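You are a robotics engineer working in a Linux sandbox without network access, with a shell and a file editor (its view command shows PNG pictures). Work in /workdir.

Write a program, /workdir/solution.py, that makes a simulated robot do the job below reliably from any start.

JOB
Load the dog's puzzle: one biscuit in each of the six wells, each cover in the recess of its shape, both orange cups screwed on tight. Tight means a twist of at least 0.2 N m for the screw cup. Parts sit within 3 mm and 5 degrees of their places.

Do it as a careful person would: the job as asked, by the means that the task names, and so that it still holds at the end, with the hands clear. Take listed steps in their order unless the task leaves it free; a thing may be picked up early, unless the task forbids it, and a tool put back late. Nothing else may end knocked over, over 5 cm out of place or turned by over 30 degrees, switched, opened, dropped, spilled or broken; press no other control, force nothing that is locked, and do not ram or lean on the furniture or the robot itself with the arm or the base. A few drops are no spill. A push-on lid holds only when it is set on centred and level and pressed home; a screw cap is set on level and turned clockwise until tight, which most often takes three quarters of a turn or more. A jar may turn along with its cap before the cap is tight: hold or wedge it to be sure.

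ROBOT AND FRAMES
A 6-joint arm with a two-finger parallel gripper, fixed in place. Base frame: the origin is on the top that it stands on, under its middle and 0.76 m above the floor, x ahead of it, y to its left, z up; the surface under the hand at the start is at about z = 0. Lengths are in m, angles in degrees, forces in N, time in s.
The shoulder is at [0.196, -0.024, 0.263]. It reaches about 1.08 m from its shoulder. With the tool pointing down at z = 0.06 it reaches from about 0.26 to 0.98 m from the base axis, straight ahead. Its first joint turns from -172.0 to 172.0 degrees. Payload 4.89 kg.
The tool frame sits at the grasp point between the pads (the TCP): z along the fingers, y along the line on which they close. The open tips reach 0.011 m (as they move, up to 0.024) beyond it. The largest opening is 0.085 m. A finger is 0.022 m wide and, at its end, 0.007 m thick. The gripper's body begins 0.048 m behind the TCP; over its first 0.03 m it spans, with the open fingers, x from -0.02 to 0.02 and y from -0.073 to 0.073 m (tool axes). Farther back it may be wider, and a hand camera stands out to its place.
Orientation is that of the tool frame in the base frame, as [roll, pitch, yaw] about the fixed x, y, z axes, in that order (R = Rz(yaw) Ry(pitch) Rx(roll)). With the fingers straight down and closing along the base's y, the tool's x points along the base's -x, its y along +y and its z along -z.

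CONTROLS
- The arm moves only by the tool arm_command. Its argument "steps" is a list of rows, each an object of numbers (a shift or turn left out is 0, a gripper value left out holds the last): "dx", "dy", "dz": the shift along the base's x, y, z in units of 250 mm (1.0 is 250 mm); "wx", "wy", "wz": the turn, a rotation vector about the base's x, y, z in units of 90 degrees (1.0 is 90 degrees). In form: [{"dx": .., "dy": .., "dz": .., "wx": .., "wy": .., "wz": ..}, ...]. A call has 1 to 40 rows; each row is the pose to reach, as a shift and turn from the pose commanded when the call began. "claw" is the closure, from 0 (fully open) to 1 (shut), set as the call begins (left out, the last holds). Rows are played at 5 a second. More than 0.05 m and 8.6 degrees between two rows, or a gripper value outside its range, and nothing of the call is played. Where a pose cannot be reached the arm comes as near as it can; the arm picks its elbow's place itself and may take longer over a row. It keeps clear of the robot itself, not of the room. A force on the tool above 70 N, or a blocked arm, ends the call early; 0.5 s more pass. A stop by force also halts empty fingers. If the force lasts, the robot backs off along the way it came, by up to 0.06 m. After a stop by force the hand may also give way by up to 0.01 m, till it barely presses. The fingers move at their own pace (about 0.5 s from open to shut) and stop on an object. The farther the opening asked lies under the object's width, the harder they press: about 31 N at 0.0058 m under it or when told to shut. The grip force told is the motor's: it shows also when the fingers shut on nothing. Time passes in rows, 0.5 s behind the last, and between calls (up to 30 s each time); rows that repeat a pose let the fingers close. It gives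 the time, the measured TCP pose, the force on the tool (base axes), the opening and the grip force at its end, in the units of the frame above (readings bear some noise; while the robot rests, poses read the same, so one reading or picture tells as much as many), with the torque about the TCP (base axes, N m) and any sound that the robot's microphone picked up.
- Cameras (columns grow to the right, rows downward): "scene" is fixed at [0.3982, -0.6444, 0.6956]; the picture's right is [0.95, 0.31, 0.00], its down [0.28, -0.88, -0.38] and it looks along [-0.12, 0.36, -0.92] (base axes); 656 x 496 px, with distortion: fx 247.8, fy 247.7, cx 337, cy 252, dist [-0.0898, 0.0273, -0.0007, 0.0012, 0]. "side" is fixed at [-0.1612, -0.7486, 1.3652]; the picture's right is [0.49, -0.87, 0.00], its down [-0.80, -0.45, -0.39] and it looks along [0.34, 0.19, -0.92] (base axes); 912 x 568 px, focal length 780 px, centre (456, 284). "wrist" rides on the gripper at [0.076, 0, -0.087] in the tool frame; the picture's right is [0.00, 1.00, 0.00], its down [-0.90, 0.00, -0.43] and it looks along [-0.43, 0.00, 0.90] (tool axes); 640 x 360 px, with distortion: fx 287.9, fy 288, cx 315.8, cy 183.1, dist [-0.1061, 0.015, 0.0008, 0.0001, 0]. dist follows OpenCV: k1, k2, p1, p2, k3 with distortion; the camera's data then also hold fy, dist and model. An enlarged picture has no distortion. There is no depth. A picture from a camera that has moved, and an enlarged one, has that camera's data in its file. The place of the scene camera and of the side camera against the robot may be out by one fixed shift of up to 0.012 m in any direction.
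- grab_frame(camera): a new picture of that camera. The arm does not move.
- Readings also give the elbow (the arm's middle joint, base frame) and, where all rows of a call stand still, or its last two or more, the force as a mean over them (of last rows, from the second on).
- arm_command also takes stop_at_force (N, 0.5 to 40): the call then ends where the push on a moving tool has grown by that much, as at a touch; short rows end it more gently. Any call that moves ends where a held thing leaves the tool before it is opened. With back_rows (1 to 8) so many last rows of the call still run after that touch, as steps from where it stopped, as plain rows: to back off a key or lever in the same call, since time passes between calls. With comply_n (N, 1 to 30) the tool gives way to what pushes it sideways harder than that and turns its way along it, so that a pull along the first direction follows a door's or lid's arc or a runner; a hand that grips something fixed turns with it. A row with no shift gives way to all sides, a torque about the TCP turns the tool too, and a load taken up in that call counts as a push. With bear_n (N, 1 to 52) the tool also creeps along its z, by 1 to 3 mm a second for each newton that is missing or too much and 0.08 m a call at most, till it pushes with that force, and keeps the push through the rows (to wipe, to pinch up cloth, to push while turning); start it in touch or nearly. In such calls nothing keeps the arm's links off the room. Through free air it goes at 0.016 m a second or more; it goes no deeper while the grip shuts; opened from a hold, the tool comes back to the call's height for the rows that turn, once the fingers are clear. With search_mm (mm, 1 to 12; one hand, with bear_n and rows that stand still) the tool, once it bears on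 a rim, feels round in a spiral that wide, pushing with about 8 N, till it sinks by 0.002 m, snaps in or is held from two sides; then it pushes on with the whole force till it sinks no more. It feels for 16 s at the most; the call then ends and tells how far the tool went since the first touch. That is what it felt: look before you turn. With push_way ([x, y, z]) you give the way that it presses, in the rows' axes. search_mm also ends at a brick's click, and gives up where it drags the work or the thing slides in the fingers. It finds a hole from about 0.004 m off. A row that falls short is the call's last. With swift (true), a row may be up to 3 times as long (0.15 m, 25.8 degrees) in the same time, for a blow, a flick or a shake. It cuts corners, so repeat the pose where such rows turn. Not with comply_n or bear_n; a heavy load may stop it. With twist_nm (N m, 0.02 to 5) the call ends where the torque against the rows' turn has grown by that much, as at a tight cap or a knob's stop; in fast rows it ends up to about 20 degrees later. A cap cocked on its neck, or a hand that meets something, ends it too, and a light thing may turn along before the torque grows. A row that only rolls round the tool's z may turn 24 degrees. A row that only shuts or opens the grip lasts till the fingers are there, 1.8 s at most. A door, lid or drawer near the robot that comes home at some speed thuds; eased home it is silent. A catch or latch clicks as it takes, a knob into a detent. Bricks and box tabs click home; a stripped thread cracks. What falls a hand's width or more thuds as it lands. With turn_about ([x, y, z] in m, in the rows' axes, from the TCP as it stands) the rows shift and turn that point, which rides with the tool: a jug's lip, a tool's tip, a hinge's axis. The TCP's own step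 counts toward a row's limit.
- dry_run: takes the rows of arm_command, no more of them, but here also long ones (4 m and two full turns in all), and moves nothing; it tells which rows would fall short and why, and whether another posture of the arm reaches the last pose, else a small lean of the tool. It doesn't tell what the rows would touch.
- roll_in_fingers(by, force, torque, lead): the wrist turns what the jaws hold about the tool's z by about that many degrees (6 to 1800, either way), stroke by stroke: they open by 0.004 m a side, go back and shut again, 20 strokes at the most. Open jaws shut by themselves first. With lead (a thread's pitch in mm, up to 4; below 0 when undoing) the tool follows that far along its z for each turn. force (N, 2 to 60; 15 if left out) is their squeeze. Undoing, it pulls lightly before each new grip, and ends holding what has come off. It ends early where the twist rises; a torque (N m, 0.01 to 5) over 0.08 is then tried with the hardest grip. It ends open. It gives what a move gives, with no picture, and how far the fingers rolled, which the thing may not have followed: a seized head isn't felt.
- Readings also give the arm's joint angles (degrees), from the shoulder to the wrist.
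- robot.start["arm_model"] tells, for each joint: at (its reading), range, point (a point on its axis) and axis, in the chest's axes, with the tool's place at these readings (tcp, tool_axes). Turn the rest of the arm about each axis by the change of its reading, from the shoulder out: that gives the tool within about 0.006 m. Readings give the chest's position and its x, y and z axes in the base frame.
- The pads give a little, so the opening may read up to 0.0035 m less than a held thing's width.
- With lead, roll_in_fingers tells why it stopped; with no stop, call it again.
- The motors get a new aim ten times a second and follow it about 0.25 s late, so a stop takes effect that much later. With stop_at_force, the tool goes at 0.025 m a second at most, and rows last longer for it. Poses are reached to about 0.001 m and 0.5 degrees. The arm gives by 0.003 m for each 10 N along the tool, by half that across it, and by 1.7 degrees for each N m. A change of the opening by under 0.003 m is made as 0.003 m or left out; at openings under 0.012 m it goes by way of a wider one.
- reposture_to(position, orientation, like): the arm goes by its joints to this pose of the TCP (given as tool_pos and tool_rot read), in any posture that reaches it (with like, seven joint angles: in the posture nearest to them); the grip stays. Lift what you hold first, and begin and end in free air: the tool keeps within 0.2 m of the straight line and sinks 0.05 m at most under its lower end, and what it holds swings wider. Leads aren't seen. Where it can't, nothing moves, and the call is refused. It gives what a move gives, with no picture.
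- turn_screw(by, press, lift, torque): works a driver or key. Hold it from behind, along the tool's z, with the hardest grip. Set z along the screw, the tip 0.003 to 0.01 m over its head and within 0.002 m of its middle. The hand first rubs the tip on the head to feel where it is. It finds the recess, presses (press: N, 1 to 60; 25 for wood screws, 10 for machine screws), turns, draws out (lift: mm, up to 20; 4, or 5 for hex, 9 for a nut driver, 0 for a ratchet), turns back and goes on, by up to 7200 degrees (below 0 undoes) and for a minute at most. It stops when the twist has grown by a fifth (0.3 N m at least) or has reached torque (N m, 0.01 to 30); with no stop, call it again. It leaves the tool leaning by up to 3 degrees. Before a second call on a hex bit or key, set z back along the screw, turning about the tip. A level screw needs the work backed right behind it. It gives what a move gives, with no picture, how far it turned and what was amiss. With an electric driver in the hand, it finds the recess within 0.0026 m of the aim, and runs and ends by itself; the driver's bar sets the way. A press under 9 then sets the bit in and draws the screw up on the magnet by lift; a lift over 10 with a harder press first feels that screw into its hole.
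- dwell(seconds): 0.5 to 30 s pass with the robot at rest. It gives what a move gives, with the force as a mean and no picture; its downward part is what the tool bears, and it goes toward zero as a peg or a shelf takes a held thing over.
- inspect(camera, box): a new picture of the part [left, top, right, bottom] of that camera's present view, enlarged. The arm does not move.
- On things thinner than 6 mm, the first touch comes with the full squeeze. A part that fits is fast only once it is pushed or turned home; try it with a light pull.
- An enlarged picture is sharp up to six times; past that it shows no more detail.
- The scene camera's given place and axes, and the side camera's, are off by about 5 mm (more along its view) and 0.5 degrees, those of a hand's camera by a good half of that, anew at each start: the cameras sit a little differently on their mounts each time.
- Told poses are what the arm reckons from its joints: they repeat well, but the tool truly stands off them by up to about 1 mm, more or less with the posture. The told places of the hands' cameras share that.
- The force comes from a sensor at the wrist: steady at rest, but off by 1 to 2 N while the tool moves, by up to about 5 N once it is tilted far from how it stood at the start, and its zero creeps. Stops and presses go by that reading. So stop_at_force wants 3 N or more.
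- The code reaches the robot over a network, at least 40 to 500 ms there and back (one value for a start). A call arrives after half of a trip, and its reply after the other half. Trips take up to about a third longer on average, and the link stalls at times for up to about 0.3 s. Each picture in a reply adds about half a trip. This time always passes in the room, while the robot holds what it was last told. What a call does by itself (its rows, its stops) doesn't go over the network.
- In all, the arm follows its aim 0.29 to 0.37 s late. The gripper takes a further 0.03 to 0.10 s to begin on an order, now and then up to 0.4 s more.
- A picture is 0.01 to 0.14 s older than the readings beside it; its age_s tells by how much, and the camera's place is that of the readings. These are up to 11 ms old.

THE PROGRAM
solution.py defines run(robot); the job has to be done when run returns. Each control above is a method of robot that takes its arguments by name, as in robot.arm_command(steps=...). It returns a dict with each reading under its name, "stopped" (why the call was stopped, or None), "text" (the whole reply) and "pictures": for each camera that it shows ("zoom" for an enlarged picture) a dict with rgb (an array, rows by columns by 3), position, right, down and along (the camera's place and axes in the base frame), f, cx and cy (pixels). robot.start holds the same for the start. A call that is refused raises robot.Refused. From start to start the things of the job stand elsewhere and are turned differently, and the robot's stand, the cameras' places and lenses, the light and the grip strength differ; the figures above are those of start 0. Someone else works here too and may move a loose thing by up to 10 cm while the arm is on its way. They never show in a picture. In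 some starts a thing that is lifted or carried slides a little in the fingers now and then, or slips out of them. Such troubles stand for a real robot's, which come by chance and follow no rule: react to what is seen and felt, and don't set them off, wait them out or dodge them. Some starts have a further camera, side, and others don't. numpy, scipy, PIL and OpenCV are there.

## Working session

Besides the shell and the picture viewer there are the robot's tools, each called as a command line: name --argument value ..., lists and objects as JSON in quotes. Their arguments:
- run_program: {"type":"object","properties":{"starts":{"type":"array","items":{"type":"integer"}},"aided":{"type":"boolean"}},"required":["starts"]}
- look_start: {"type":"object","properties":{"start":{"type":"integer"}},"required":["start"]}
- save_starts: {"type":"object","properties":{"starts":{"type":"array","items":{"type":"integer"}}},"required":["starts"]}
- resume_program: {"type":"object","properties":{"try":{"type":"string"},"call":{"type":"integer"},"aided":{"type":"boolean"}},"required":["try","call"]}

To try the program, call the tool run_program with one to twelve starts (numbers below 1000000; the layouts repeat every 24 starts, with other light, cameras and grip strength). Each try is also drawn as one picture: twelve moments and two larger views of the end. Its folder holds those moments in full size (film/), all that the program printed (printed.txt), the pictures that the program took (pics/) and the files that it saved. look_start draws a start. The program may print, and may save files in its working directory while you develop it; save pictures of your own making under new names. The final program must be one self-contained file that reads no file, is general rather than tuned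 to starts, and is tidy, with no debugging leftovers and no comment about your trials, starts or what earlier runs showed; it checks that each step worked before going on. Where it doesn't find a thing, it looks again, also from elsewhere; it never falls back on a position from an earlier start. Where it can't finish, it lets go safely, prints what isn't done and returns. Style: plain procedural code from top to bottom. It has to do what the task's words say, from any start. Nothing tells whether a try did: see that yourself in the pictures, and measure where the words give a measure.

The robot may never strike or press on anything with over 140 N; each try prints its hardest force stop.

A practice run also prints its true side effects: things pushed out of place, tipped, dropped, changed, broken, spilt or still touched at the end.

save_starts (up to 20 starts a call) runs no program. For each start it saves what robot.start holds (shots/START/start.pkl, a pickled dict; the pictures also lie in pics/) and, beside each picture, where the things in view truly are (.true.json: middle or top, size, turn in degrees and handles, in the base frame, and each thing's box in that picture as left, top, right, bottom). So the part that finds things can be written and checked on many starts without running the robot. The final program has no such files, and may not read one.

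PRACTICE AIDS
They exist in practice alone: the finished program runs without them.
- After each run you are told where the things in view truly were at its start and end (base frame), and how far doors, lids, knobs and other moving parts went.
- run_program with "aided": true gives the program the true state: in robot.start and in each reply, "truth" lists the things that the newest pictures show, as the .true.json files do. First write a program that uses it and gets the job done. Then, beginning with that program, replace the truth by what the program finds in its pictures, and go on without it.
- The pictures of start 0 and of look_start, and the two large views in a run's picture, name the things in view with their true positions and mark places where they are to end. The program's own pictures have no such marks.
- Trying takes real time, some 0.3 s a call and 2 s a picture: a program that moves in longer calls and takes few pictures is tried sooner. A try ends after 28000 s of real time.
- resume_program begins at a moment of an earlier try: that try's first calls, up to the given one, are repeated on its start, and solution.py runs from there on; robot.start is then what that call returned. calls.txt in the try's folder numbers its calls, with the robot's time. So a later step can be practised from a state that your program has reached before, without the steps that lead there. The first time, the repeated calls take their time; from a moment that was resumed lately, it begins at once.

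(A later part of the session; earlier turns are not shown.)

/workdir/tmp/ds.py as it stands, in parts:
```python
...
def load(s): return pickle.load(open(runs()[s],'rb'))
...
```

```bash
cd /workdir; cat src/c_camera.py src/d_fit.py; cat src/z_debug.py
```

```text
# ---------------------------------------------------------------- pictures

def make_view(picture):
    """A picture of the hand camera, whose steady place also tells best where the tool stands."""
    told = shift(*picture["position"])
    told[:3, :3] = np.array([picture["right"], picture["down"], picture["along"]]).T
    W.mountings.append(inverse(W.reading) @ told)
    W.tool = told @ inverse(np.mean(W.mountings, axis=0))
    smooth = cv2.GaussianBlur(picture["rgb"].astype(np.float32), (0, 0), 0.8)
    return SimpleNamespace(
        told=told, camera=told @ W.mount_error, image=np.log(smooth + 12), size=np.array(smooth.shape[1::-1]),
        focal=np.array([picture["f"], picture.get("fy", picture["f"])]), dist=picture.get("dist", np.zeros(5)),
        centre=np.array([picture["cx"], picture["cy"]]), hand=placed(W.tool, hand_solids(W.opening)))


def project(view, points):
    """Pixels of base-frame points; what lies far outside the view lands far outside the picture."""
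    local = (points - view.camera[:3, 3]) @ view.camera[:3, :3]
    depth = np.maximum(local[..., 2], 1e-6)
    x, y = local[..., 0] / depth, local[..., 1] / depth
    k1, k2, p1, p2, _ = view.dist
    r2 = np.minimum(x * x + y * y, 3.0)
    radial = 1 + k1 * r2 + k2 * r2 * r2
    bent = np.stack([x * radial + 2 * p1 * x * y + p2 * (r2 + 2 * x * x),
                     y * radial + 2 * p2 * x * y + p1 * (r2 + 2 * y * y)], axis=-1)
    return np.clip(bent * view.focal + view.centre, -9999, 9999)


def in_picture(view, pixels, margin=2):
    return ((pixels > margin) & (pixels < view.size - 1 - margin)).all(axis=-1)


def sample(image, pixels):
    return cv2.remap(image, pixels.astype(np.float32), None, cv2.INTER_LINEAR, borderMode=cv2.BORDER_REPLICATE)


def snap():
    return make_view(W.robot.grab_frame(camera="wrist")["pictures"]["wrist"])


def snap_close(point, radius):
    """An enlarged picture of the hand camera round a point."""
    lens = SimpleNamespace(**{**vars(W.lens), "camera": W.tool @ np.mean(W.mountings, axis=0) @ W.mount_error})
    middle = project(lens, point)
    half = min(lens.focal[1] * radius / np.linalg.norm(point - lens.camera[:3, 3]), lens.size[1] / 2 - 2)
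    half = half * lens.size / lens.size[1]
    middle = np.clip(middle, half, lens.size - half)
    window = [int(value) for value in np.r_[middle - half, middle + half]]
    return make_view(W.robot.inspect(camera="wrist", box=window)["pictures"]["zoom"])


def look_at(point, span, slant=(0, 0, -1), facing=None, strictness=1.0):
    """Brings the hand camera to `span` from the point, looking as nearly along `slant` as it can.

    With `facing`, the picture's downward direction is to be that one.
    """
    ray = unit(np.array([-0.26, 0, 0.97]))
    swing = np.degrees(np.arctan2(point[1] - W.arm.axis[1], point[0] - W.arm.axis[0]))
    choices = []
    for spin, pitch, roll in product(range(0, 360, 30), (-45, -30, -15, 0, 15, 30), (-30, -15, 0, 15, 30, 45)):
        pose = turn(z=swing) @ turn(y=pitch, x=roll) @ turn(z=spin) @ POINTING_DOWN
        pose[:3, 3] = point - pose[:3, :3] @ (CAMERA_AT + span * ray)
        askew = np.degrees(np.arccos(np.clip(pose[:3, :3] @ ray @ unit(np.array(slant, float)), -1, 1)))
        cost = strictness * askew + 0.3 * np.hypot(pitch, roll) + 0.06 * wrist_turn(pose)
        choices.append((cost + (0 if facing is None else 40 * (1 + pose[:3, 0] @ facing)), pose))
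    opening = W.opening if W.held else FULL_OPENING
    spheres, solids, screens = moving_spheres(opening), obstacles(), STAND + card_solids()
    clear = (pose for _, pose in sorted(choices, key=lambda choice: choice[0])
             if clearance(pose, spheres, solids) > 0.01
             and not hidden(point[None], apply(pose, CAMERA_AT), screens, -0.003))
    return any(travel(pose, None if W.held else opening) for pose in islice(clear, 8))


# ---------------------------------------------------------------- edge models
# A model has a row for each point on an edge: place (0:3), outward normal (3:6), when it shows (6),
# how far the thing's colour reaches inward (7), and which change of log colour to expect inward (8:11).

ALWAYS, FAR_SIDE, NEAR_SIDE = 0, 1, -1
ANY_CHANGE, LIGHTER, REDDER = np.zeros(3), np.full(3, 0.33), np.array([1.4, -2.2, 0.8])
TINTS = {"square": np.array([1.0, -1.4, 0.4]), "pentagon": np.array([-0.8, 0.9, -0.1]),
         "round": np.array([-0.3, 1.3, -1.0]), "hexagon": np.array([-0.7, 0.0, 0.7]),
         "cup": np.array([1.3, 0.0, -0.9]), "biscuit": np.array([-1.0, 2.4, -0.4])}
SHEET = np.hypot(CARD_LEAN, CARD_TOP)
CARD_FACE = turn(x=np.degrees(np.arctan2(CARD_TOP, CARD_LEAN)))


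def edge_rows(points, normals, height, change, shows=ALWAYS, depth=1.0):
    rows = np.tile([0, 0, height, 0, 0, 0, shows, depth, *change], (len(points), 1)).astype(float)
    rows[:, :2], rows[:, 3:5] = points, normals
    return rows


def circle(radius, count, at=(0.0, 0.0), first=0.0, last=360.0):
    angles = np.radians(first + (np.arange(count) + 0.5) / count * (last - first))
    normals = np.c_[np.cos(angles), np.sin(angles)]
    return at + radius * normals, normals


def outline(sides, apothem, at=(0.0, 0.0)):
    if not sides:
        return circle(apothem, 36, at)
    shares = np.tile(np.linspace(-0.85, 0.85, 36 // sides), sides) * np.tan(np.pi / sides)
    normals = np.repeat(side_normals(sides)[:, :2], 36 // sides, axis=0)
    return at + apothem * (normals + shares[:, None] * normals[:, ::-1] * [-1, 1]), normals


def rectangle(size, at=(0.0, 0.0)):
    points, normals = outline(4, 0.5)
    return at + points * size, normals


def biscuit_edges(rim, dot):
    quarter = np.vstack([
        edge_rows(*circle(LOBE_RADIUS, 8, LOBE_AT, -50, 155), BISCUIT_TOP, rim, depth=0.004),
        edge_rows([[x, WAIST] for x in (0.001, 0.004, 0.007)], [0, 1], BISCUIT_TOP, rim, depth=0.004)])
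    rows = [quarter * [sx, sy, 1, sx, sy, 1, 1, 1, 1, 1, 1] for sx, sy in product((-1, 1), repeat=2)]
    dots = [edge_rows(*circle(0.001, 4, (x, 0)), BISCUIT_TOP, dot, depth=0.001) for x in (-0.008, 0, 0.008)]
    return np.vstack(rows + dots)


def cover_edges(kind):
    sides, apothem, _ = COVERS[kind]
    return np.vstack([edge_rows(*outline(sides, apothem), COVER_TOP - 0.0003, TINTS[kind], FAR_SIDE, 0.008),
                      edge_rows(*outline(sides, apothem), 0.0003, TINTS[kind], NEAR_SIDE, 0.008),
                      edge_rows(*circle(KNOB_RADIUS, 24), KNOB_TOP - 0.001, -TINTS[kind], FAR_SIDE, 0.008)])


def cup_edges():
    dots = [edge_rows(*circle(0.0019, 4, at), CUP_TOP, -LIGHTER, depth=0.0019) for at in circle(0.012, 6)[0]]
    return np.vstack([edge_rows(*circle(CUP_RADIUS, 48), CUP_TOP - 0.002, TINTS["cup"], FAR_SIDE, 0.008),
                      edge_rows(*circle(CUP_RADIUS, 24), 0.0005, TINTS["cup"], NEAR_SIDE, 0.008)] + dots)


def puzzle_edges():
    painted = [edge_rows(*outline(sides, apothem, WELLS[kind]), PUZZLE_TOP, TINTS[kind], depth=0.0017)
               for kind, (sides, _, apothem) in COVERS.items()]
    mouths = [edge_rows(*circle(WELL_RADIUS, 24, WELLS[name]), NECK_TOP, -LIGHTER, NEAR_SIDE) for name in NECKS]
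    return np.vstack(painted + mouths)


def card_edges():
    sheet = edge_rows(*rectangle((2 * CARD_HALF, SHEET), (0, SHEET / 2)), 0.0, 0.6 * LIGHTER, depth=0.004)
    sheet[:, :3], sheet[:, 3:6] = apply(CARD_FACE, sheet[:, :3]), apply(CARD_FACE, sheet[:, 3:6])
    foot = edge_rows(*rectangle((2 * CARD_HALF, CARD_FOOT), (0, CARD_FOOT / 2)), 0.002, 0.6 * LIGHTER)
    return np.vstack([sheet, foot[foot[:, 1] > 0.001]])


def puzzle_sketch():
    wells = [edge_rows(*circle(0.026, 6, at), PUZZLE_TOP, -LIGHTER) for at in WELLS.values()]
    return np.vstack([edge_rows(*rectangle((0.28, 0.195)), PUZZLE_TOP, LIGHTER)] + wells)


EDGES = {"biscuit": biscuit_edges(ANY_CHANGE, -LIGHTER), "sunk biscuit": biscuit_edges(2.5 * LIGHTER, -2.5 * LIGHTER),
         "cup": cup_edges(), **{kind: cover_edges(kind) for kind in COVERS},
         "puzzle": puzzle_edges(), "puzzle sketch": puzzle_sketch(), "card": card_edges(),
         "plate": edge_rows(*circle(PLATE_RADIUS, 36), PLATE_TOP, 0.4 * TINTS["hexagon"]),
         **{name: edge_rows(*rectangle(size), BOARD_TOP, REDDER) for name, size in BOARD_SIZES.items()}}


# ---------------------------------------------------------------- fitting a model to pictures

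# Which of x, y, z and the three turns a fit may change.
FLAT, RAISED, TILTED, FREE = np.array([[1, 1, 0, 0, 0, 1], [1, 1, 1, 0, 0, 1], [1, 1, 0, 1, 1, 1], [1, 1, 1, 1, 1, 1]])
SINKING, ROCKING, SLIDING = np.array([[0, 0, 1, 0, 0, 1], [1, 0, 0, 0, 1, 1], [1, 0, 1, 0, 1, 1]])


def pixel_size(view, points):
    return np.linalg.norm(points - view.camera[:3, 3], axis=-1) / view.focal[0]


def facing_right(edges, points, normals, view):
    """Which edge points lie on the side of the thing where they show against the background."""
    return edges[:, 6] * ((points - view.camera[:3, 3]) * normals).sum(axis=-1) >= 0


def strength(edges, change):
    """How strongly these changes of log colour (last axis) are the ones that the edges (next to last) expect."""
    return np.where(edges[:, 8:].any(axis=1), (change * edges[:, 8:]).sum(axis=-1),
                    0.6 * np.linalg.norm(change, axis=-1))


def unhidden(edges, pose, view, screens):
    points = apply(pose, edges[:, :3])
    return edges[~hidden(points, view.camera[:3, 3], view.hand + screens, 0.0005)]


def match(edges, poses, view, reach):
    """For each pose: how well the view shows the edges within `reach`, summed, and how many lie in the view."""
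    points = edges[:, :3] @ poses[:, :3, :3].transpose(0, 2, 1) + poses[:, None, :3, 3]
    normals = edges[:, 3:6] @ poses[:, :3, :3].transpose(0, 2, 1)
    reach = np.maximum(reach, 1.5 * pixel_size(view, poses[:, None, :3, 3]))
    inner = project(view, points - normals * np.minimum(reach, edges[:, 7])[..., None])
    outer = project(view, points + normals * reach[..., None])
    seen = in_picture(view, inner) & in_picture(view, outer) & facing_right(edges, points, normals, view)
    inside = sample(view.image, inner)
    shown = np.tanh(strength(edges, inside - sample(view.image, outer)) / 0.25)
    plain = ~edges[:, 8:].any(axis=1)
    if plain.any():
        # Where any change will do, the inside has to be of one colour, though shadows may dim it.
        unlike = inside[:, plain] - np.median(inside[:, plain], axis=1, keepdims=True)
        unlike -= 0.7 * unlike.mean(axis=-1, keepdims=True)
        shown[:, plain] *= 1.3 * np.exp(-(unlike ** 2).sum(axis=-1) / 0.03) - 0.3
    return (shown * seen).sum(axis=1), seen.sum(axis=1)


def scores(models, poses, views, reach):
    """The mean match of each pose over the views; a pose that is little seen scores low."""
    results = []
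    for first in range(0, len(poses), 4000):
        total, count = np.sum([match(edges, poses[first:first + 4000], view, reach)
                               for edges, view in zip(models, views) if len(edges)], axis=0)
        results.append(total / (count + 12))
    return np.concatenate(results)


def nudged(poses, steps):
    """The poses shifted and turned (in radians) about their own places, in the base's axes."""
    moved = np.broadcast_to(poses, (len(steps), 4, 4)).copy()
    moved[:, :3, :3] = Rotation.from_rotvec(steps[:, 3:]).as_matrix() @ moved[:, :3, :3]
    moved[:, :3, 3] += steps[:, :3]
    return moved


def pose_grid(pose, half, step, yaws):
    span = np.arange(-half, half + step / 2, step)
    return nudged(pose, np.array([[x, y, 0, 0, 0, np.radians(yaw)] for x, y, yaw in product(span, span, yaws)]))


def search(model, views, poses, spread, finest, free=FLAT, screens=()):
    """Breeds the best of the poses, ever more finely; gives the winner and its score."""
    edges = EDGES[model]
    size = np.linalg.norm(edges[:, :2], axis=1).max()
    models = [edges] * len(views)
    while True:
        marks = scores(models, poses, views, spread)
        best = poses[np.argsort(-marks)[:12]]
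        if spread <= finest:
            return best[0], marks.max()
        models = [unhidden(edges, best[0], view, list(screens)) for view in views]
        if not any(map(len, models)):
            return best[0], 0.0
        parents = best[np.arange(70 * free.sum()) % len(best)]
        steps = W.random.normal(size=(len(parents), 6)) * free * spread / [1.6, 1.6, 1.6, size, size, 1.6 * size]
        poses = np.vstack([best, nudged(parents, steps)])
        spread *= 0.75


def find_edges(edges, pose, view, reach):
    """Looks across each edge point for its edge; gives the points, the planes they belong in, and weights."""
    points, normals = apply(pose, edges[:, :3]), edges[:, 3:6] @ pose[:3, :3].T
    pixel = pixel_size(view, pose[:3, 3])
    offsets = np.linspace(-1, 1, 41) * (reach + 3 * pixel)
    pixels = project(view, points + offsets[:, None, None] * normals)
    seen = in_picture(view, pixels).all(axis=0) & facing_right(edges, points, normals, view)
    colours = sample(view.image, pixels)
    lag = int(np.clip(np.ceil(1.5 * pixel / (offsets[1] - offsets[0])), 2, 10))
    slopes = strength(edges, colours[:-2 * lag] - colours[2 * lag:])
    offsets = offsets[lag:-lag, None]
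    peak = (slopes * (1 - 0.5 * (offsets / offsets[-1]) ** 2)).argmax(axis=0)
    top = slopes[peak, np.arange(len(edges))]
    near = np.maximum(slopes - 0.6 * top, 0) * (abs(np.arange(len(offsets))[:, None] - peak) <= 2 * lag) + 1e-9
    found = points + normals * ((near * offsets).sum(axis=0) / near.sum(axis=0))[:, None]
    planes = unit(np.cross(np.cross(pose[:3, 2], normals), found - view.camera[:3, 3]))
    gaps = ((found - points) * planes).sum(axis=1)
    return points[seen], planes[seen], gaps[seen], np.clip(top / 0.15 - 0.25, 0, 1)[seen]


def refine(model, views, pose, reach, free=FLAT, screens=(), calibrate=False):
    """Moves the pose till its edges lie on those in the views; gives it and the share of edges that do.

    With `calibrate`, the hand camera's mounting error is solved for as well.
    """
    for reach in reach * np.array([1, 1, 0.6, 0.4, 0.25, 0.15, 0.15]):
        rows, wanted, hits = [np.zeros((0, 12))], [np.zeros(0)], [np.zeros(12)]
        for view in views:
            edges = unhidden(EDGES[model], pose, view, list(screens))
            if len(edges):
                points, planes, gaps, trust = find_edges(edges, pose, view, reach)
                noise = 0.0002 + 0.5 * pixel_size(view, pose[:3, 3])
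                weights = np.sqrt(trust / (1 + (gaps / (noise + 0.3 * reach)) ** 2) ** 2) / noise
                eye, axes = view.camera[:3, 3], view.camera[:3, :3]
                rows.append(weights[:, None] * np.c_[planes, np.cross(points - pose[:3, 3], planes),
                                                     -planes @ axes, -np.cross(points - eye, planes) @ axes])
                wanted.append(weights * gaps)
                hits.append((trust > 0.2) & (abs(gaps) < 2 * noise))
        rows = np.vstack(rows) * np.r_[free, [calibrate] * 6]
        stiffness = np.repeat([300, 10, 600, 700], 3) ** 2
        mounting = np.r_[np.zeros(6), W.mount_error[:3, 3], np.radians(turn_between(np.eye(4), W.mount_error))]
        step = np.linalg.solve(rows.T @ rows + np.diag(stiffness),
                               rows.T @ np.concatenate(wanted) - stiffness * mounting)
        pose = nudged(pose, step[None, :6])[0]
        if calibrate:
            W.mount_error = W.mount_error @ nudged(np.eye(4), step[None, 6:])[0]
            for view in views:
                view.camera = view.told @ W.mount_error
    return pose, np.concatenate(hits).mean()




# ---- development harness (not part of the final program)
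import pickle as _pk, time as _time
np.set_printoptions(precision=1, suppress=True, linewidth=220)
_log = open("log.txt", "w"); _depth = [0]; _dump = []; _truth = {}
def _f(x):
    if isinstance(x, np.ndarray) and x.shape == (4, 4):
        return f"<{x[0,3]*1e3:.1f} {x[1,3]*1e3:.1f} {x[2,3]*1e3:.1f} y{np.degrees(np.arctan2(x[1,0],x[0,0])):.1f} t{min(tilt_of(x),180-tilt_of(x)):.1f}>"
    if isinstance(x, np.ndarray): return str(x * 1e3) if x.size < 7 else f"arr{x.shape}"
    if isinstance(x, (float, np.floating)): return f"{x:.4g}"
    if isinstance(x, SimpleNamespace): return f"{x.kind}{_f(x.pose)}s{x.score:.2f}" if hasattr(x, "kind") else f"v{getattr(x,'n','')}"
    if isinstance(x, Hold): return {BY_ENDS: "ends", BY_CORNERS: "corners", BY_WAIST: "waist", BY_KNOB: "knob"}.get(x, "cup")
    if isinstance(x, (tuple, list)): return "(" + ",".join(map(_f, x[:8])) + ")"
    return "fn" if callable(x) else str(x)
def _w(*a): print(" " * _depth[0], *a, file=_log, flush=True)
def _wrap(name, quiet_in=(), short=None, silent=False):
    g = globals()[name]
    def f(*a, **k):
        mute = silent or any(n in _stack for n in quiet_in)
        if not mute and short is None: _w(f"[{W.reply.get('t',0) if hasattr(W,'reply') else 0:.0f}s #{_calls[0]}]", name, *map(_f, a))
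        _stack.append(name); _depth[0] += 1
        try: r = g(*a, **k)
        except Failed as e:
            if not mute and not getattr(e, "told", 0): _w("FAILED", name, e); e.told = 1
            raise
        finally: _stack.pop(); _depth[0] -= 1
        if not mute and short is not None: _w(name, short(a, r))
        elif not mute and r is not None: _w(" ->", name, _f(r))
        return r
    globals()[name] = f
_stack = []; _calls = [0]; _CAP = [1500]
def _true_held():
    if not _truth.get("t") or W.held is None: return ""
    c = apply(W.tool @ W.grip, [0, 0, {"biscuit": .006, "cup": .0115}.get(W.held.kind, .0155)])
    t = min(_truth["t"], key=lambda t: np.linalg.norm(np.array(t["centre"]) - c))
    return f"TRUE {t['name']} d{(np.array(t['centre']) - c) * 1e3} tilt {t.get('tilt')} yaw {t.get('yaw')} est {_f(W.tool @ W.grip)}"
for _n in "find_scene make_room slide_card calibrate_camera survey load_biscuit fit_cover screw_cup take line_up find_puzzle_again twist_tight slide_puzzle".split(): _wrap(_n)
for _n in "parts_in note_props check_puzzle".split(): _wrap(_n, silent=True)
_wrap("search", ("parts_in", "note_props", "check_grip"), lambda a, r: f"{a[0]} {_f(a[1])} {_f(r)}")
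_wrap("refine", ("parts_in",), lambda a, r: f"{a[0]} {_f(r)}")
_wrap("note_parts", (), lambda a, r: " ".join(f"{p.kind[:3]}({p.pose[0,3]*1e3:.0f},{p.pose[1,3]*1e3:.0f} {p.score:.2f})" for p in W.parts if not p.well))
_wrap("approach", (), lambda a, r: f"{_f(r)} {posture_of(r[1])}")
_wrap("look_at", (), lambda a, r: f"{r} {posture_of(W.tool)}")
_wrap("holds_biscuit", (), lambda a, r: f"{a[0]} {r}")
_wrap("measure_part", (), lambda a, r: f"{r}")
_wrap("top_over", (), lambda a, r: f"{a[0]} {r*1e3:.1f}")
_wrap("feel_to", (), lambda a, r: f"{r} goal {_f(a[0])} at {_f(W.tool)} F {W.reply['wrist_force']}")
_wrap("check_grip", (), lambda a, r: f"grip {_f(W.grip)} {W.opening} {_true_held()}")
_wrap("set_opening", (), lambda a, r: f"{a[0]:.4f} -> {W.opening} {W.reply['grasp_force']}N")
_mv = make_view
def make_view(picture):
    v = _mv(picture); v.n = _calls[0]
    _dump.append(dict(n=v.n, stack=list(_stack), pic={k: x for k, x in picture.items() if k != "rgb"}, tool=W.tool, opening=W.opening,
                      he=W.mount_error, puzzle=W.puzzle, card=W.card, props=dict(W.props), grip=W.grip.copy() if W.held else None, white=getattr(W, "white", None),
                      held=W.held.kind if W.held else None, parts=[(p.kind, p.pose, p.score, p.well) for p in W.parts], truth=_truth.get("t")))
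    return v
_SKIP = ("t:", "tool_rot", "joint", "elbow", "chest", "wrist_force", "picture")
class _Robot:
    def __init__(s, r): s.r = r; s.start = r.start; s.Refused = r.Refused
    def __getattr__(s, n):
        def f(**k):
            _calls[0] += 1
            if W.reply.get("t", 0) > _CAP[0]: raise RuntimeError("dev time cap")
            try: r = getattr(s.r, n)(**k)
            except s.Refused as e: _w("REFUSED", n, e); raise
            if r.get("truth"): _truth["t"] = r["truth"]
            tx = " ".join(l for l in r["text"].split("\n") if not l.startswith(_SKIP))
            hp = [l for l in r["text"].split("\n") if "hardest press" in l]
            if hp and hp != _truth.get("hp"):
                _truth["hp"] = hp; _w("!! PRESS", f"#{_calls[0]}", n, hp, "joints", r.get("joint angles"), "from", W.reply.get("joint angles"), r["tool_pos"], _stack); print("PRESS", hp)
            if n == "roll_in_fingers" or "search_mm" in k: _w("!!", f"#{_calls[0]}", n, tx[:700])
            elif "bear_n" in k: _w("bear", r["tool_pos"], r["tool_rot"][2], r["moment"], r.get("mean force"), r["stopped"] or "")
            elif (r.get("stopped") and "as was asked" not in r["stopped"]) or "out of reach" in tx or "sound" in tx or "thud" in tx or "heard" in tx:
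                _w("!!", f"#{_calls[0]}", n, tx[:400])
            if n == "dry_run" and "would fall short" in r["text"]: _w("dry:", r["text"][:130].replace("\n", " "))
            return r
        return f
_run = run
def run(robot):
    t0, c0 = _time.time(), _time.process_time()
    try: _run(_Robot(robot))
    finally:
        _w("END", f"robot {W.reply.get('t')} real {_time.time() - t0:.0f} cpu {_time.process_time() - c0:.0f} calls {_calls[0]} pics {len(_dump)}")
        _pk.dump(_dump, open("dump.pkl", "wb"))
```

```bash
cd /workdir; cat src/g_card.py; cat tmp/x_drop.py; cat tmp/d8.py; cat tmp/lib.py; cat tmp/ed.py; cat build.sh
```

```text
# ---------------------------------------------------------------- making room to work

# Nearer to the first joint than this, the arm is folded too tight to feel its way.
NEAREST = 0.32


def outlines_on_table():
    """Points round the boards and the parts that lie on the table."""
    things = [(part.pose, part.kind) for part in loose() if part.score > 0.45 and not on_puzzle(part.pose[:3, 3])]
    things += [(pose, name) for name, pose in W.props.items() if name != "plate"]
    return np.vstack([apply(pose, EDGES[name][:, :3]) for pose, name in things] + [W.arm.axis])


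def shoulder_gap(card):
    """The least room between the card and the shoulder while the arm works round the puzzle."""
    middle = np.degrees(np.arctan2(W.puzzle[1, 3] - W.arm.axis[1], W.puzzle[0, 3] - W.arm.axis[0]))
    upper = np.vstack([arm_spheres(pose_of([swing, 0.5, 0.1, 0, 0, 0]))[0]
                       for swing in np.arange(max(-110, middle - 80), middle + 45, 3)])
    return (gap_to(placed(card, [card_solid()])[0], upper[:, :3]) - upper[:, 3]).min()


def look_at_card():
    """Measures the card anew; it may have stayed behind on its slide, or turned."""
    middle = apply(W.card, [0, CARD_LEAN / 2, CARD_TOP / 2])
    poses = np.array([W.card @ shift(along, back) @ turn(z=yaw) for along, back, yaw
                      in product(np.linspace(-0.14, 0.14, 29), np.linspace(-0.02, 0.02, 5), range(-12, 13, 3))])
    views = [snap() for aside in (-0.25, 0.25)
             if look_at(middle, 0.42, W.card[:3, :3] @ [aside, 0.4, -1], facing=-W.card[:3, 1], strictness=0.7)]
    return bool(views) and spot_card(views, poses)


def outward(card):
    """1 if the card's x axis points away from the robot, else -1."""
    return np.sign((card[:3, 3] - W.arm.axis) @ card[:3, 0])


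def slide_card(goal):
    """Pinches the card's top edge, as near its middle as the arm can, and slides the card to the goal."""
    for _ in range(3):
        if not look_at_card():
            continue
        if distance(W.card, goal) < 0.008:
            return
        card, way = W.card, goal[:3, 3] - W.card[:3, 3]
        for along, yaw in product(outward(card) * np.array([0, 0.045, 0.09]), (0, 180)):
            edge = card @ CARD_FACE @ shift(along, SHEET - 0.002, -0.0015)
            pinch = edge @ turn(x=-90) @ turn(z=yaw) @ POINTING_DOWN
            if travel(pinch @ shift(z=-0.045), 0.035, then=[pinch, shift(*way) @ pinch]):
                if not feel_to(pinch, 3.0):
                    set_opening(0.0)
                    feel_to(shift(*way) @ W.tool, 10.0)
                    W.card = shift(*(W.tool - pinch)[:2, 3]) @ card
                    set_opening(0.035)
                follow(line(W.tool, W.tool @ shift(z=-0.06), 0.015))
                break
    if not look_at_card() or distance(W.card, goal) > 0.02:
        print("The card could not be slid to its place.")


def make_room():
    """Where the shoulder would sweep through the card, slides the card aside; it goes back at the end."""
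    if W.card is None or shoulder_gap(W.card) > 0.002:
        return
    survey(max(lookouts()[:2], key=np.linalg.norm), 0.36, props=True)
    look_at_card()
    things = np.vstack([outlines_on_table(), apply(W.puzzle, EDGES["puzzle sketch"][:, :3])])
    for back in (0.004, 0.012, 0.022):
        goals = [W.card @ shift(outward(W.card) * along, back) for along in np.arange(0.01, 0.155, 0.005)]
        goal = next((goal for goal in goals if shoulder_gap(goal) > 0.012), goals[-1])
        if gap_to(placed(goal, [card_solid()])[0], things).min() > 0.008:
            break
    W.card_home = W.card
    slide_card(goal)


def put_card_back():
    if W.card_home is not None:
        slide_card(W.card_home)


def range_of(well, puzzle):
    return np.linalg.norm((apply(puzzle, [*WELLS[well], 0]) - W.arm.axis)[:2])


def puzzle_can_slide(goal):
    """Whether the puzzle's way to the goal is clear, with room left for the hand beside the card."""
    things, rim = outlines_on_table(), EDGES["puzzle sketch"][:, :3] * [1, 1, 0]
    least = min(0.008, gap_to_puzzle(things).min() - 0.001)
    return all(gap_to(placed(pose, puzzle_solids())[0], things).min() > least
               and all(gap_to(solid, apply(pose, rim)).min() > 0.02 for solid in STAND + card_solids())
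               for pose in line(W.puzzle, goal, 0.02))


def slide_puzzle(goal):
    """Slides the puzzle to the goal by the neck that is farther from the robot."""
    neck = max(NECKS, key=lambda neck: range_of(neck, W.puzzle))
    look_into(neck)
    pose = reach_over(neck, BY_NECK.height, BY_NECK.opening, unit((goal - W.puzzle)[:3, 3]))
    if not feel_to(pose) and squeeze(BY_NECK):
        grip = inverse(W.tool) @ W.puzzle
        feel_to(shift(z=W.puzzle[2, 3] - goal[2, 3]) @ goal @ inverse(grip), 25.0)
        set_puzzle(W.tool @ grip)
    set_opening(BY_NECK.opening)
    draw_back()
    look_into(neck)


def bring_in_reach(well):
    """If this well is too near the robot, slides the puzzle out as little as will do for all wells."""
    if range_of(well, W.puzzle) > NEAREST - 0.005:
        return
    goals = sorted(pose_grid(W.puzzle, 0.13, 0.01, range(-20, 21, 5)),
                   key=lambda goal: distance(goal, W.puzzle) + 0.001 * angle_between(goal, W.puzzle))
    for goal in goals:
        if min(range_of(name, goal) for name in WELLS) > NEAREST and puzzle_can_slide(goal):
            if W.puzzle_home is None:
                W.puzzle_home = W.puzzle
            slide_puzzle(goal)
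            return


def put_puzzle_back():
    home, W.puzzle_home = W.puzzle_home, None
    if home is not None and puzzle_can_slide(home):
        slide_puzzle(home)



_CAP[0] = 3200
_rng = np.random.default_rng(); _fo = follow; _nd = [0]; _fresh = [False]
_tk = take
def take(kind):
    _tk(kind); _fresh[0] = _nd[0] < 2
    _nd[0] = _nd[0] + 1 if _fresh[0] else 0
def follow(poses, **o):
    poses = list(poses)
    if W.held is not None and _fresh[0] and _stack and _stack[-1] == "line_up" and len(poses) > 3:
        _fresh[0] = False
        k = int(_rng.integers(1, len(poses)))
        _fo(poses[:k]); kind = W.held.kind; at = W.tool @ W.grip
        rest = (poses[k:k + 4] + [poses[-1]] * 3)[:4]
        let_fall(); W.dropped = True
        r = W.robot.arm_command(steps=rows_through(rest), claw=claw_for(W.opening + 0.012))
        note(r, rest[-1]); W.unsure_at = (W.tool @ W.grip)[:3, 3] * [1, 1, 0]
        _w("DROP", kind, _f(at), _f(inverse(W.puzzle) @ at))
        raise Failed(f"(test) dropped {kind}")
    return _fo(poses, **o)
def twist_tight():
    return True
_rc = roll_cup
def screw_cup(neck):
    take("cup"); cup = W.held
    lower_into(lambda: [well_pose(neck, NECK_TOP - 0.008) @ turn(z=yaw) @ inverse(W.grip) for yaw in range(0, 360, 30)], 0.005)
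    cup.well = neck; release()
from lib import *
import re
NAME={'biscuit':'bone biscuit','cup':'screw cup'}
for d in sorted(glob.glob(f'/workdir/runs/{sys.argv[1]}_*')):
    D=pickle.load(open(d+'/dump.pkl','rb')); L=open(d+'/log.txt').read().split('\n'); print(os.path.basename(d))
    for i,l in enumerate(L):
        if 'DROP' in l:
            k=l.split()[1]; n=int(next(re.search(r'#(\d+)',x) for x in L[i:] if re.search(r'\[\d+s #',x)).group(1))
            at=np.array([float(x) for x in l.split('<')[1].split()[:3]])/1e3
            before=[t for e in D if e['n']<n for t in (e['truth'] or []) if t['name']==NAME.get(k,k+' cover')]
            res=None
            for e in [e for e in D if e['n']>n][:8]:
                T=[t for t in e['truth'] if t['name']==NAME.get(k,k+' cover') and not any(np.linalg.norm(np.array(t['centre'])-b['centre'])<.003 for b in before[-60:])]
                if T: res=min(T,key=lambda t:np.linalg.norm(np.array(t['centre'])-at)); pz=e['puzzle']; break
            if res:
                q=apply(inverse(pz),res['centre'])*1e3
                onp=abs(q[0])<160 and abs(q[1])<118
                if res['tilt']>20 or onp or len(sys.argv)>2: print('  #',n,k,'in puzzle frame',q.round(),'tilt',res['tilt'],'z',res['foot_top_z'],'moved',round(np.linalg.norm((res['centre']-at)[:2])*1e3))
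            else: print('  #',n,k,'?',l.split('>')[1])
    print('  drops',sum('DROP' in l for l in L))
import sys,glob,types,pickle,json,os,time
from ds import *
src=''.join(open(f).read() for f in sorted(glob.glob('/workdir/src/[a-y]_*.py')))
exec(compile(src,'sol','exec'),globals())
np.set_printoptions(precision=2,suppress=True,linewidth=200)
def run_dir(name): return sorted(glob.glob(f'/workdir/runs/{name}*'))[-1]
def dump(name):
    d=run_dir(name); D=pickle.load(open(d+'/dump.pkl','rb'))
    P=[f for f in sorted(glob.glob(d+'/pics/*.png'),key=lambda f:int(os.path.basename(f).split('_')[0])) if 'wrist' in f or 'zoom' in f]
    js=[json.load(open(f[:-4]+'.json')) for f in P]
    k=0
    for e in D:
        for j in range(k,len(P)):
            c=js[j]; c=c.get('camera',c) if isinstance(c.get('camera'),dict) else c
            if np.allclose(c['position'],e['pic']['position'],atol=2e-4) and abs(c['f']-e['pic']['f'])<1: e['file']=P[j];k=j+1;break
    return D
def restore(e,start=None):
    vars(W).update(random=np.random.default_rng(0),mount_error=e['he'],puzzle=e['puzzle'],card=e['card'],props=dict(e['props']),prop_scores={},white=e['white'],
       parts=[SimpleNamespace(kind=k,pose=p,score=s,well=w,misses=[]) for k,p,s,w in e['parts']],held=None,unsure_at=None,dropped=False,puzzle_home=None,opening=e['opening'],reading=e['tool'],tool=e['tool'],mountings=[],grip=e['grip'])
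    if not hasattr(W,'arm'): W.arm=arm_measures(pickle.load(open('/workdir/shots/0/start.pkl','rb')))
    if e['held']: W.held=min((p for p in W.parts if p.kind==e['held']),key=lambda p:(p.well is not None,-p.score))
    rgb=cv2.imread(e['file'])[:,:,::-1].copy()
    v=make_view({**e['pic'],'rgb':rgb});v.rgb=rgb;return v
def draw(v,model,pose,im=None,col=(255,0,255),screens=[]):
    im=v.rgb.copy() if im is None else im
    e=unhidden(EDGES[model],pose,v,screens);p=apply(pose,e[:,:3]);n=e[:,3:6]@pose[:3,:3].T
    for q in project(v,p[facing_right(e,p,n,v)]):cv2.circle(im,(int(q[0]*8),int(q[1]*8)),12,col,-1,cv2.LINE_AA,3)
    return im
def yaw_of(p):return np.degrees(np.arctan2(p[1,0],p[0,0]))
def wrap(a,p=360):return (a+p/2)%p-p/2
def fp(x): return f"<{x[0,3]*1e3:.1f} {x[1,3]*1e3:.1f} {x[2,3]*1e3:.1f} y{yaw_of(x):.1f} t{min(tilt_of(x),180-tilt_of(x)):.1f}>"
def sub(f,a,b):
    f='/workdir/src/'+[x for x in __import__('os').listdir('/workdir/src') if x.startswith(f+'_')][0]
    s=open(f).read(); assert s.count(a)==1,(f,s.count(a),a); open(f,'w').write(s.replace(a,b))
def subfn(f,name,new):
    import re
    f='/workdir/src/'+[x for x in __import__('os').listdir('/workdir/src') if x.startswith(f+'_')][0]
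    s=open(f).read(); i=s.index(f'def {name}('); m=re.search(r'\n\n\n(?=\S)|\n*\Z',s[i:]); 
    open(f,'w').write(s[:i]+new.strip('\n')+s[i+m.start():] if new else s[:i]+s[i+m.end():])
#!/bin/sh
# ./build.sh [final]
cd /workdir; cat src/[a-y]_*.py > solution.py
[ "$1" = final ] || cat src/z_debug.py >> solution.py
python -m pyflakes solution.py 2>/dev/null; python -m py_compile solution.py
```

```bash
cd /workdir/tmp; python d8.py 030 2>&1 | head -90; grep -h -E 'holds_biscuit|refine sunk' ../runs/030_start48/log.txt | head -60
```

```text
030_start48
  # 65 biscuit in puzzle frame [-121.   59.   42.] tilt 0 z [0.036, 0.048] moved 1
  # 140 biscuit in puzzle frame [ 80. -46.  29.] tilt 90 z [0.009, 0.05] moved 16
  # 227 biscuit in puzzle frame [-238. -118.    6.] tilt 180 z [0.0, 0.012] moved 40
  # 249 biscuit in puzzle frame [-62. -74.  42.] tilt 180 z [0.036, 0.048] moved 1
  # 324 biscuit in puzzle frame [-93.  36.  27.] tilt 38 z [0.008, 0.045] moved 25
  # 644 pentagon in puzzle frame [103.  35.  52.] tilt 0 z [0.036, 0.067] moved 4
  # 687 hexagon in puzzle frame [158. -45.  32.] tilt 69 z [-0.014, 0.077] moved 23
  drops 13
030_start49
  # 85 biscuit in puzzle frame [96. 44. 26.] tilt 145 z [0.009, 0.043] moved 29
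  # 126 biscuit in puzzle frame [-93. -55.  30.] tilt 68 z [0.007, 0.053] moved 29
  # 207 biscuit in puzzle frame [50. 10. 42.] tilt 0 z [0.036, 0.048] moved 2
  # 305 biscuit in puzzle frame [-147.  -82.   11.] tilt 90 z [0.0, 0.022] moved 21
  # 786 pentagon ?  <88.1 45.1 47.7 y72.0 t0.3
  # 811 pentagon ?  <88.5 45.1 54.8 y143.9 t0.0
  # 885 pentagon ?  <87.9 45.0 61.2 y144.3 t0.3
  # 910 pentagon ?  <88.1 45.1 54.0 y-0.1 t0.0
  # 1033 cup in puzzle frame [178.   7.  23.] tilt 180 z [0.01, 0.033] moved 72
  drops 13
030_start53
  # 42 biscuit in puzzle frame [-99. -40.  29.] tilt 90 z [0.006, 0.051] moved 35
  # 115 biscuit in puzzle frame [-27.  -4.  42.] tilt 0 z [0.036, 0.048] moved 1
  # 220 biscuit in puzzle frame [  50. -187.   10.] tilt 29 z [0.0, 0.021] moved 23
  # 245 biscuit in puzzle frame [  69. -186.   14.] tilt 155 z [0.0, 0.029] moved 30
  # 302 biscuit in puzzle frame [ 148. -191.    6.] tilt 180 z [0.0, 0.012] moved 31
  # 324 biscuit in puzzle frame [ 120. -137.    6.] tilt 180 z [0.0, 0.012] moved 4
  # 371 square in puzzle frame [-88.  62.  49.] tilt 11 z [0.029, 0.07] moved 7
  # 396 square in puzzle frame [-87.  47.  45.] tilt 0 z [0.029, 0.06] moved 2
  # 446 pentagon in puzzle frame [ 32. 129.  30.] tilt 41 z [-0.009, 0.068] moved 49
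  # 537 round in puzzle frame [-115.   21.   63.] tilt 27 z [0.034, 0.092] moved 2
  # 627 round in puzzle frame [-103.   -7.   53.] tilt 2 z [0.035, 0.07] moved 4
  # 649 round in puzzle frame [-82. -43.  55.] tilt 24 z [0.024, 0.086] moved 6
  # 708 hexagon in puzzle frame [ 88. -45.  45.] tilt 0 z [0.029, 0.06] moved 0
  # 737 hexagon in puzzle frame [ 83. -44.  76.] tilt 3 z [0.059, 0.094] moved 5
  # 809 cup in puzzle frame [-26. 110.  29.] tilt 90 z [-0.004, 0.062] moved 76
  drops 17
030_start54
  # 94 biscuit in puzzle frame [-85. -44.  21.] tilt 90 z [0.009, 0.031] moved 14
  # 137 biscuit in puzzle frame [ -6. -46.  21.] tilt 90 z [0.009, 0.031] moved 12
  # 159 biscuit in puzzle frame [-51. -76.  43.] tilt 0 z [0.036, 0.048] moved 3
  # 232 biscuit in puzzle frame [ -80. -147.    6.] tilt 180 z [0.0, 0.012] moved 46
  # 421 biscuit in puzzle frame [-416.  -24.   16.] tilt 180 z [0.01, 0.022] moved 20
  # 443 biscuit in puzzle frame [-345.  -43.   16.] tilt 180 z [0.01, 0.022] moved 1
  # 544 square in puzzle frame [-46.  33.  59.] tilt 15 z [0.036, 0.081] moved 15
  # 593 pentagon in puzzle frame [132.  71.  52.] tilt 0 z [0.036, 0.067] moved 3
  # 615 pentagon in puzzle frame [89. 43. 45.] tilt 0 z [0.029, 0.06] moved 2
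  # 695 round in puzzle frame [  30. -138.   17.] tilt 134 z [-0.019, 0.053] moved 35
  # 830 cup in puzzle frame [190. -12.  23.] tilt 180 z [0.01, 0.033] moved 56
  drops 18
030_start59
  # 44 biscuit in puzzle frame [-83. -56.  28.] tilt 48 z [0.009, 0.047] moved 24
  # 66 biscuit in puzzle frame [-18. -71.  51.] tilt 28 z [0.036, 0.066] moved 7
  # 120 biscuit in puzzle frame [-94. -42.  28.] tilt 132 z [0.007, 0.049] moved 26
  # 142 biscuit in puzzle frame [53.  4. 42.] tilt 0 z [0.036, 0.048] moved 2
  # 215 biscuit in puzzle frame [-133. -141.    6.] tilt 180 z [0.0, 0.012] moved 58
  # 269 biscuit in puzzle frame [-188. -107.    6.] tilt 180 z [0.0, 0.012] moved 57
  # 298 biscuit in puzzle frame [-1. 45. 15.] tilt 0 z [0.009, 0.021] moved 25
  # 573 round in puzzle frame [   4. -165.   16.] tilt 180 z [0.0, 0.031] moved 73
  # 691 hexagon in puzzle frame [157. -38.  42.] tilt 38 z [0.009, 0.074] moved 1
  # 828 cup in puzzle frame [ 22. -43.  55.] tilt 16 z [0.033, 0.077] moved 4
  # 849 cup in puzzle frame [ 26. -44.  55.] tilt 16 z [0.033, 0.077] moved 8
  drops 12
030_start65
  # 64 biscuit in puzzle frame [-87.  44.  15.] tilt 0 z [0.009, 0.021] moved 19
  # 270 biscuit in puzzle frame [197. 133.   6.] tilt 180 z [0.0, 0.012] moved 58
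  # 326 biscuit in puzzle frame [ 97. 114.   7.] tilt 0 z [0.0, 0.012] moved 8
  # 348 biscuit in puzzle frame [95. 94. 43.] tilt 0 z [0.036, 0.048] moved 2
  # 593 square in puzzle frame [-74. -46.  52.] tilt 0 z [0.036, 0.067] moved 1
  # 658 pentagon in puzzle frame [101.  26.  52.] tilt 0 z [0.036, 0.067] moved 5
  # 722 round in puzzle frame [-71. -86.  52.] tilt 0 z [0.036, 0.067] moved 1
  drops 18
  holds_biscuit pentagon False
  holds_biscuit pentagon False
   refine sunk biscuit (<382.1 -591.4 8.6 y52.5 t0.0>,0.75)
  holds_biscuit pentagon True
  holds_biscuit hexagon False
  holds_biscuit hexagon False
   refine sunk biscuit (<294.4 -596.9 8.9 y32.2 t0.0>,0.4853)
  holds_biscuit hexagon True
   refine sunk biscuit (<294.2 -596.5 9.0 y32.1 t0.0>,0.5)
  holds_biscuit hexagon True
   refine sunk biscuit (<289.8 -599.0 9.0 y32.3 t0.0>,0.4706)
  holds_biscuit hexagon True
  holds_biscuit far neck False
   refine sunk biscuit (<374.2 -504.8 8.7 y-20.7 t0.0>,0.7647)
  holds_biscuit far neck True
  holds_biscuit near neck False
  holds_biscuit near neck False
  holds_biscuit near neck False
   refine sunk biscuit (<285.3 -512.1 9.0 y-57.3 t0.0>,0.7206)
  holds_biscuit near neck True
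  holds_biscuit square False
  holds_biscuit square False
   refine sunk biscuit (<369.2 -413.6 9.2 y43.8 t0.0>,0.5588)
  holds_biscuit square True
   refine sunk biscuit (<369.1 -413.2 8.9 y41.8 t0.0>,0.6029)
  holds_biscuit square True
   refine sunk biscuit (<372.0 -412.4 9.1 y45.6 t0.0>,0.5)
  holds_biscuit square True
   refine sunk biscuit (<368.6 -412.1 9.0 y42.2 t0.0>,0.5)
  holds_biscuit square True
  holds_biscuit round False
  holds_biscuit round False
```

```bash
cd /workdir; grep -h -E 'refine sunk' runs/029_*/log.txt runs/025_*/log.txt | sed 's/.*,\([0-9.]*\))/\1/' | sort -n | tr '\n' ' '; echo; python - <<'E'
import json,glob
f=sorted(glob.glob('/workdir/shots/3/**/*.true.json',recursive=True))
for x in f[:3]:
    print(x,[t['name'] for t in (lambda d:d if isinstance(d,list) else d.get('things',d))(json.load(open(x)))])
E
cat tmp/x_nudge.py; ls tmp/x_*
```

```text
0.6765 0.6912 0.6912 0.6912 0.7059 0.7206 0.7206 0.7206 0.7206 0.7206 0.7353 0.7353 0.7353 0.7353 0.7353 0.7353 0.75 0.75 0.75 0.75 0.75 0.75 0.75 0.7647 0.7647 0.7647 0.7647 0.7647 0.7647 0.7647 0.7647 0.7794 0.7794 0.7794 0.7794 0.7794 0.7794 0.7794 0.7794 0.7794 0.7941 0.7941 0.7941 0.7941 0.7941 0.7941 0.7941 0.7941 0.7941 0.7941 0.7941 0.7941 0.7941 0.7941 0.7941 0.7941 0.7941 0.7941 0.7941 0.7941 0.7941 0.8088 0.8088 0.8088 0.8088 0.8088 0.8088 0.8088 0.8088 0.8088 0.8088 0.8088 0.8088 0.8235 0.8235 0.8235 0.8235 0.8235 0.8235 0.8235 0.8235 0.8235 0.8235 0.8235 0.8235 0.8235 0.8235 0.8235 0.8235 0.8235 0.8235 0.8235 0.8235 0.8235 0.8235 0.8235 0.8235 0.8235 0.8235 0.8235 0.8235 0.8235 0.8235 0.8235 0.8235 0.8235 0.8235 0.8235 0.8235 0.8235 0.8235 0.8235 0.8235 0.8235 0.8235 0.8235 0.8235 0.8235 0.8235 0.8235 0.8235 0.8235 
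/workdir/shots/3/pics/000_scene.true.json ['dog puzzle', 'bone biscuit', 'bone biscuit', 'bone biscuit', 'bone biscuit', 'bone biscuit', 'bone biscuit', 'square cover', 'pentagon cover', 'round cover', 'hexagon cover', 'screw cup', 'screw cup', 'cover board', 'leaflet']
/workdir/shots/3/pics/000_side.true.json ['dog puzzle', 'bone biscuit', 'bone biscuit', 'bone biscuit', 'bone biscuit', 'bone biscuit', 'bone biscuit', 'square cover', 'pentagon cover', 'round cover', 'hexagon cover', 'screw cup', 'screw cup', 'cover board', 'leaflet']
/workdir/shots/3/pics/000_wrist.true.json ['dog puzzle', 'bone biscuit', 'bone biscuit', 'bone biscuit', 'bone biscuit', 'bone biscuit', 'bone biscuit', 'square cover', 'pentagon cover', 'round cover', 'hexagon cover', 'screw cup', 'screw cup', 'cover board', 'leaflet']

_hb = holds_biscuit
def holds_biscuit(well, f):
    r = _hb(well, f)
    if r:
        b = part_in(well, "biscuit"); d = inverse(well_pose(well, WELL_FLOOR)) @ b.pose
        t = [t for t in _truth.get("t", []) if t["name"] == "bone biscuit" and np.linalg.norm(np.array(t["centre"][:2]) - b.pose[:2, 3]) < 0.02]
        print(well, _f(d), round(np.hypot(*d[:2, 3]) * 1e3, 1), [{k: v for k, v in x.items() if k not in ("name", "box", "size")} for x in t])
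    return r
_li = lower_into
def lower_into(goals_now, slack):
    _li(goals_now, slack)
    follow(line(W.tool, shift(*(W.tool[:3, 0] * [1, 1, 0] * 0.004 * W.random.choice([-1, 1]))) @ W.tool, 0.002), stop_at_force=4)
def fit_cover(k): pass
def screw_cup(k): pass
def put_card_back(): pass
tmp/x_dent.py
tmp/x_dent2.py
tmp/x_dent3.py
tmp/x_depth.py
tmp/x_drop.py
tmp/x_nudge.py
```

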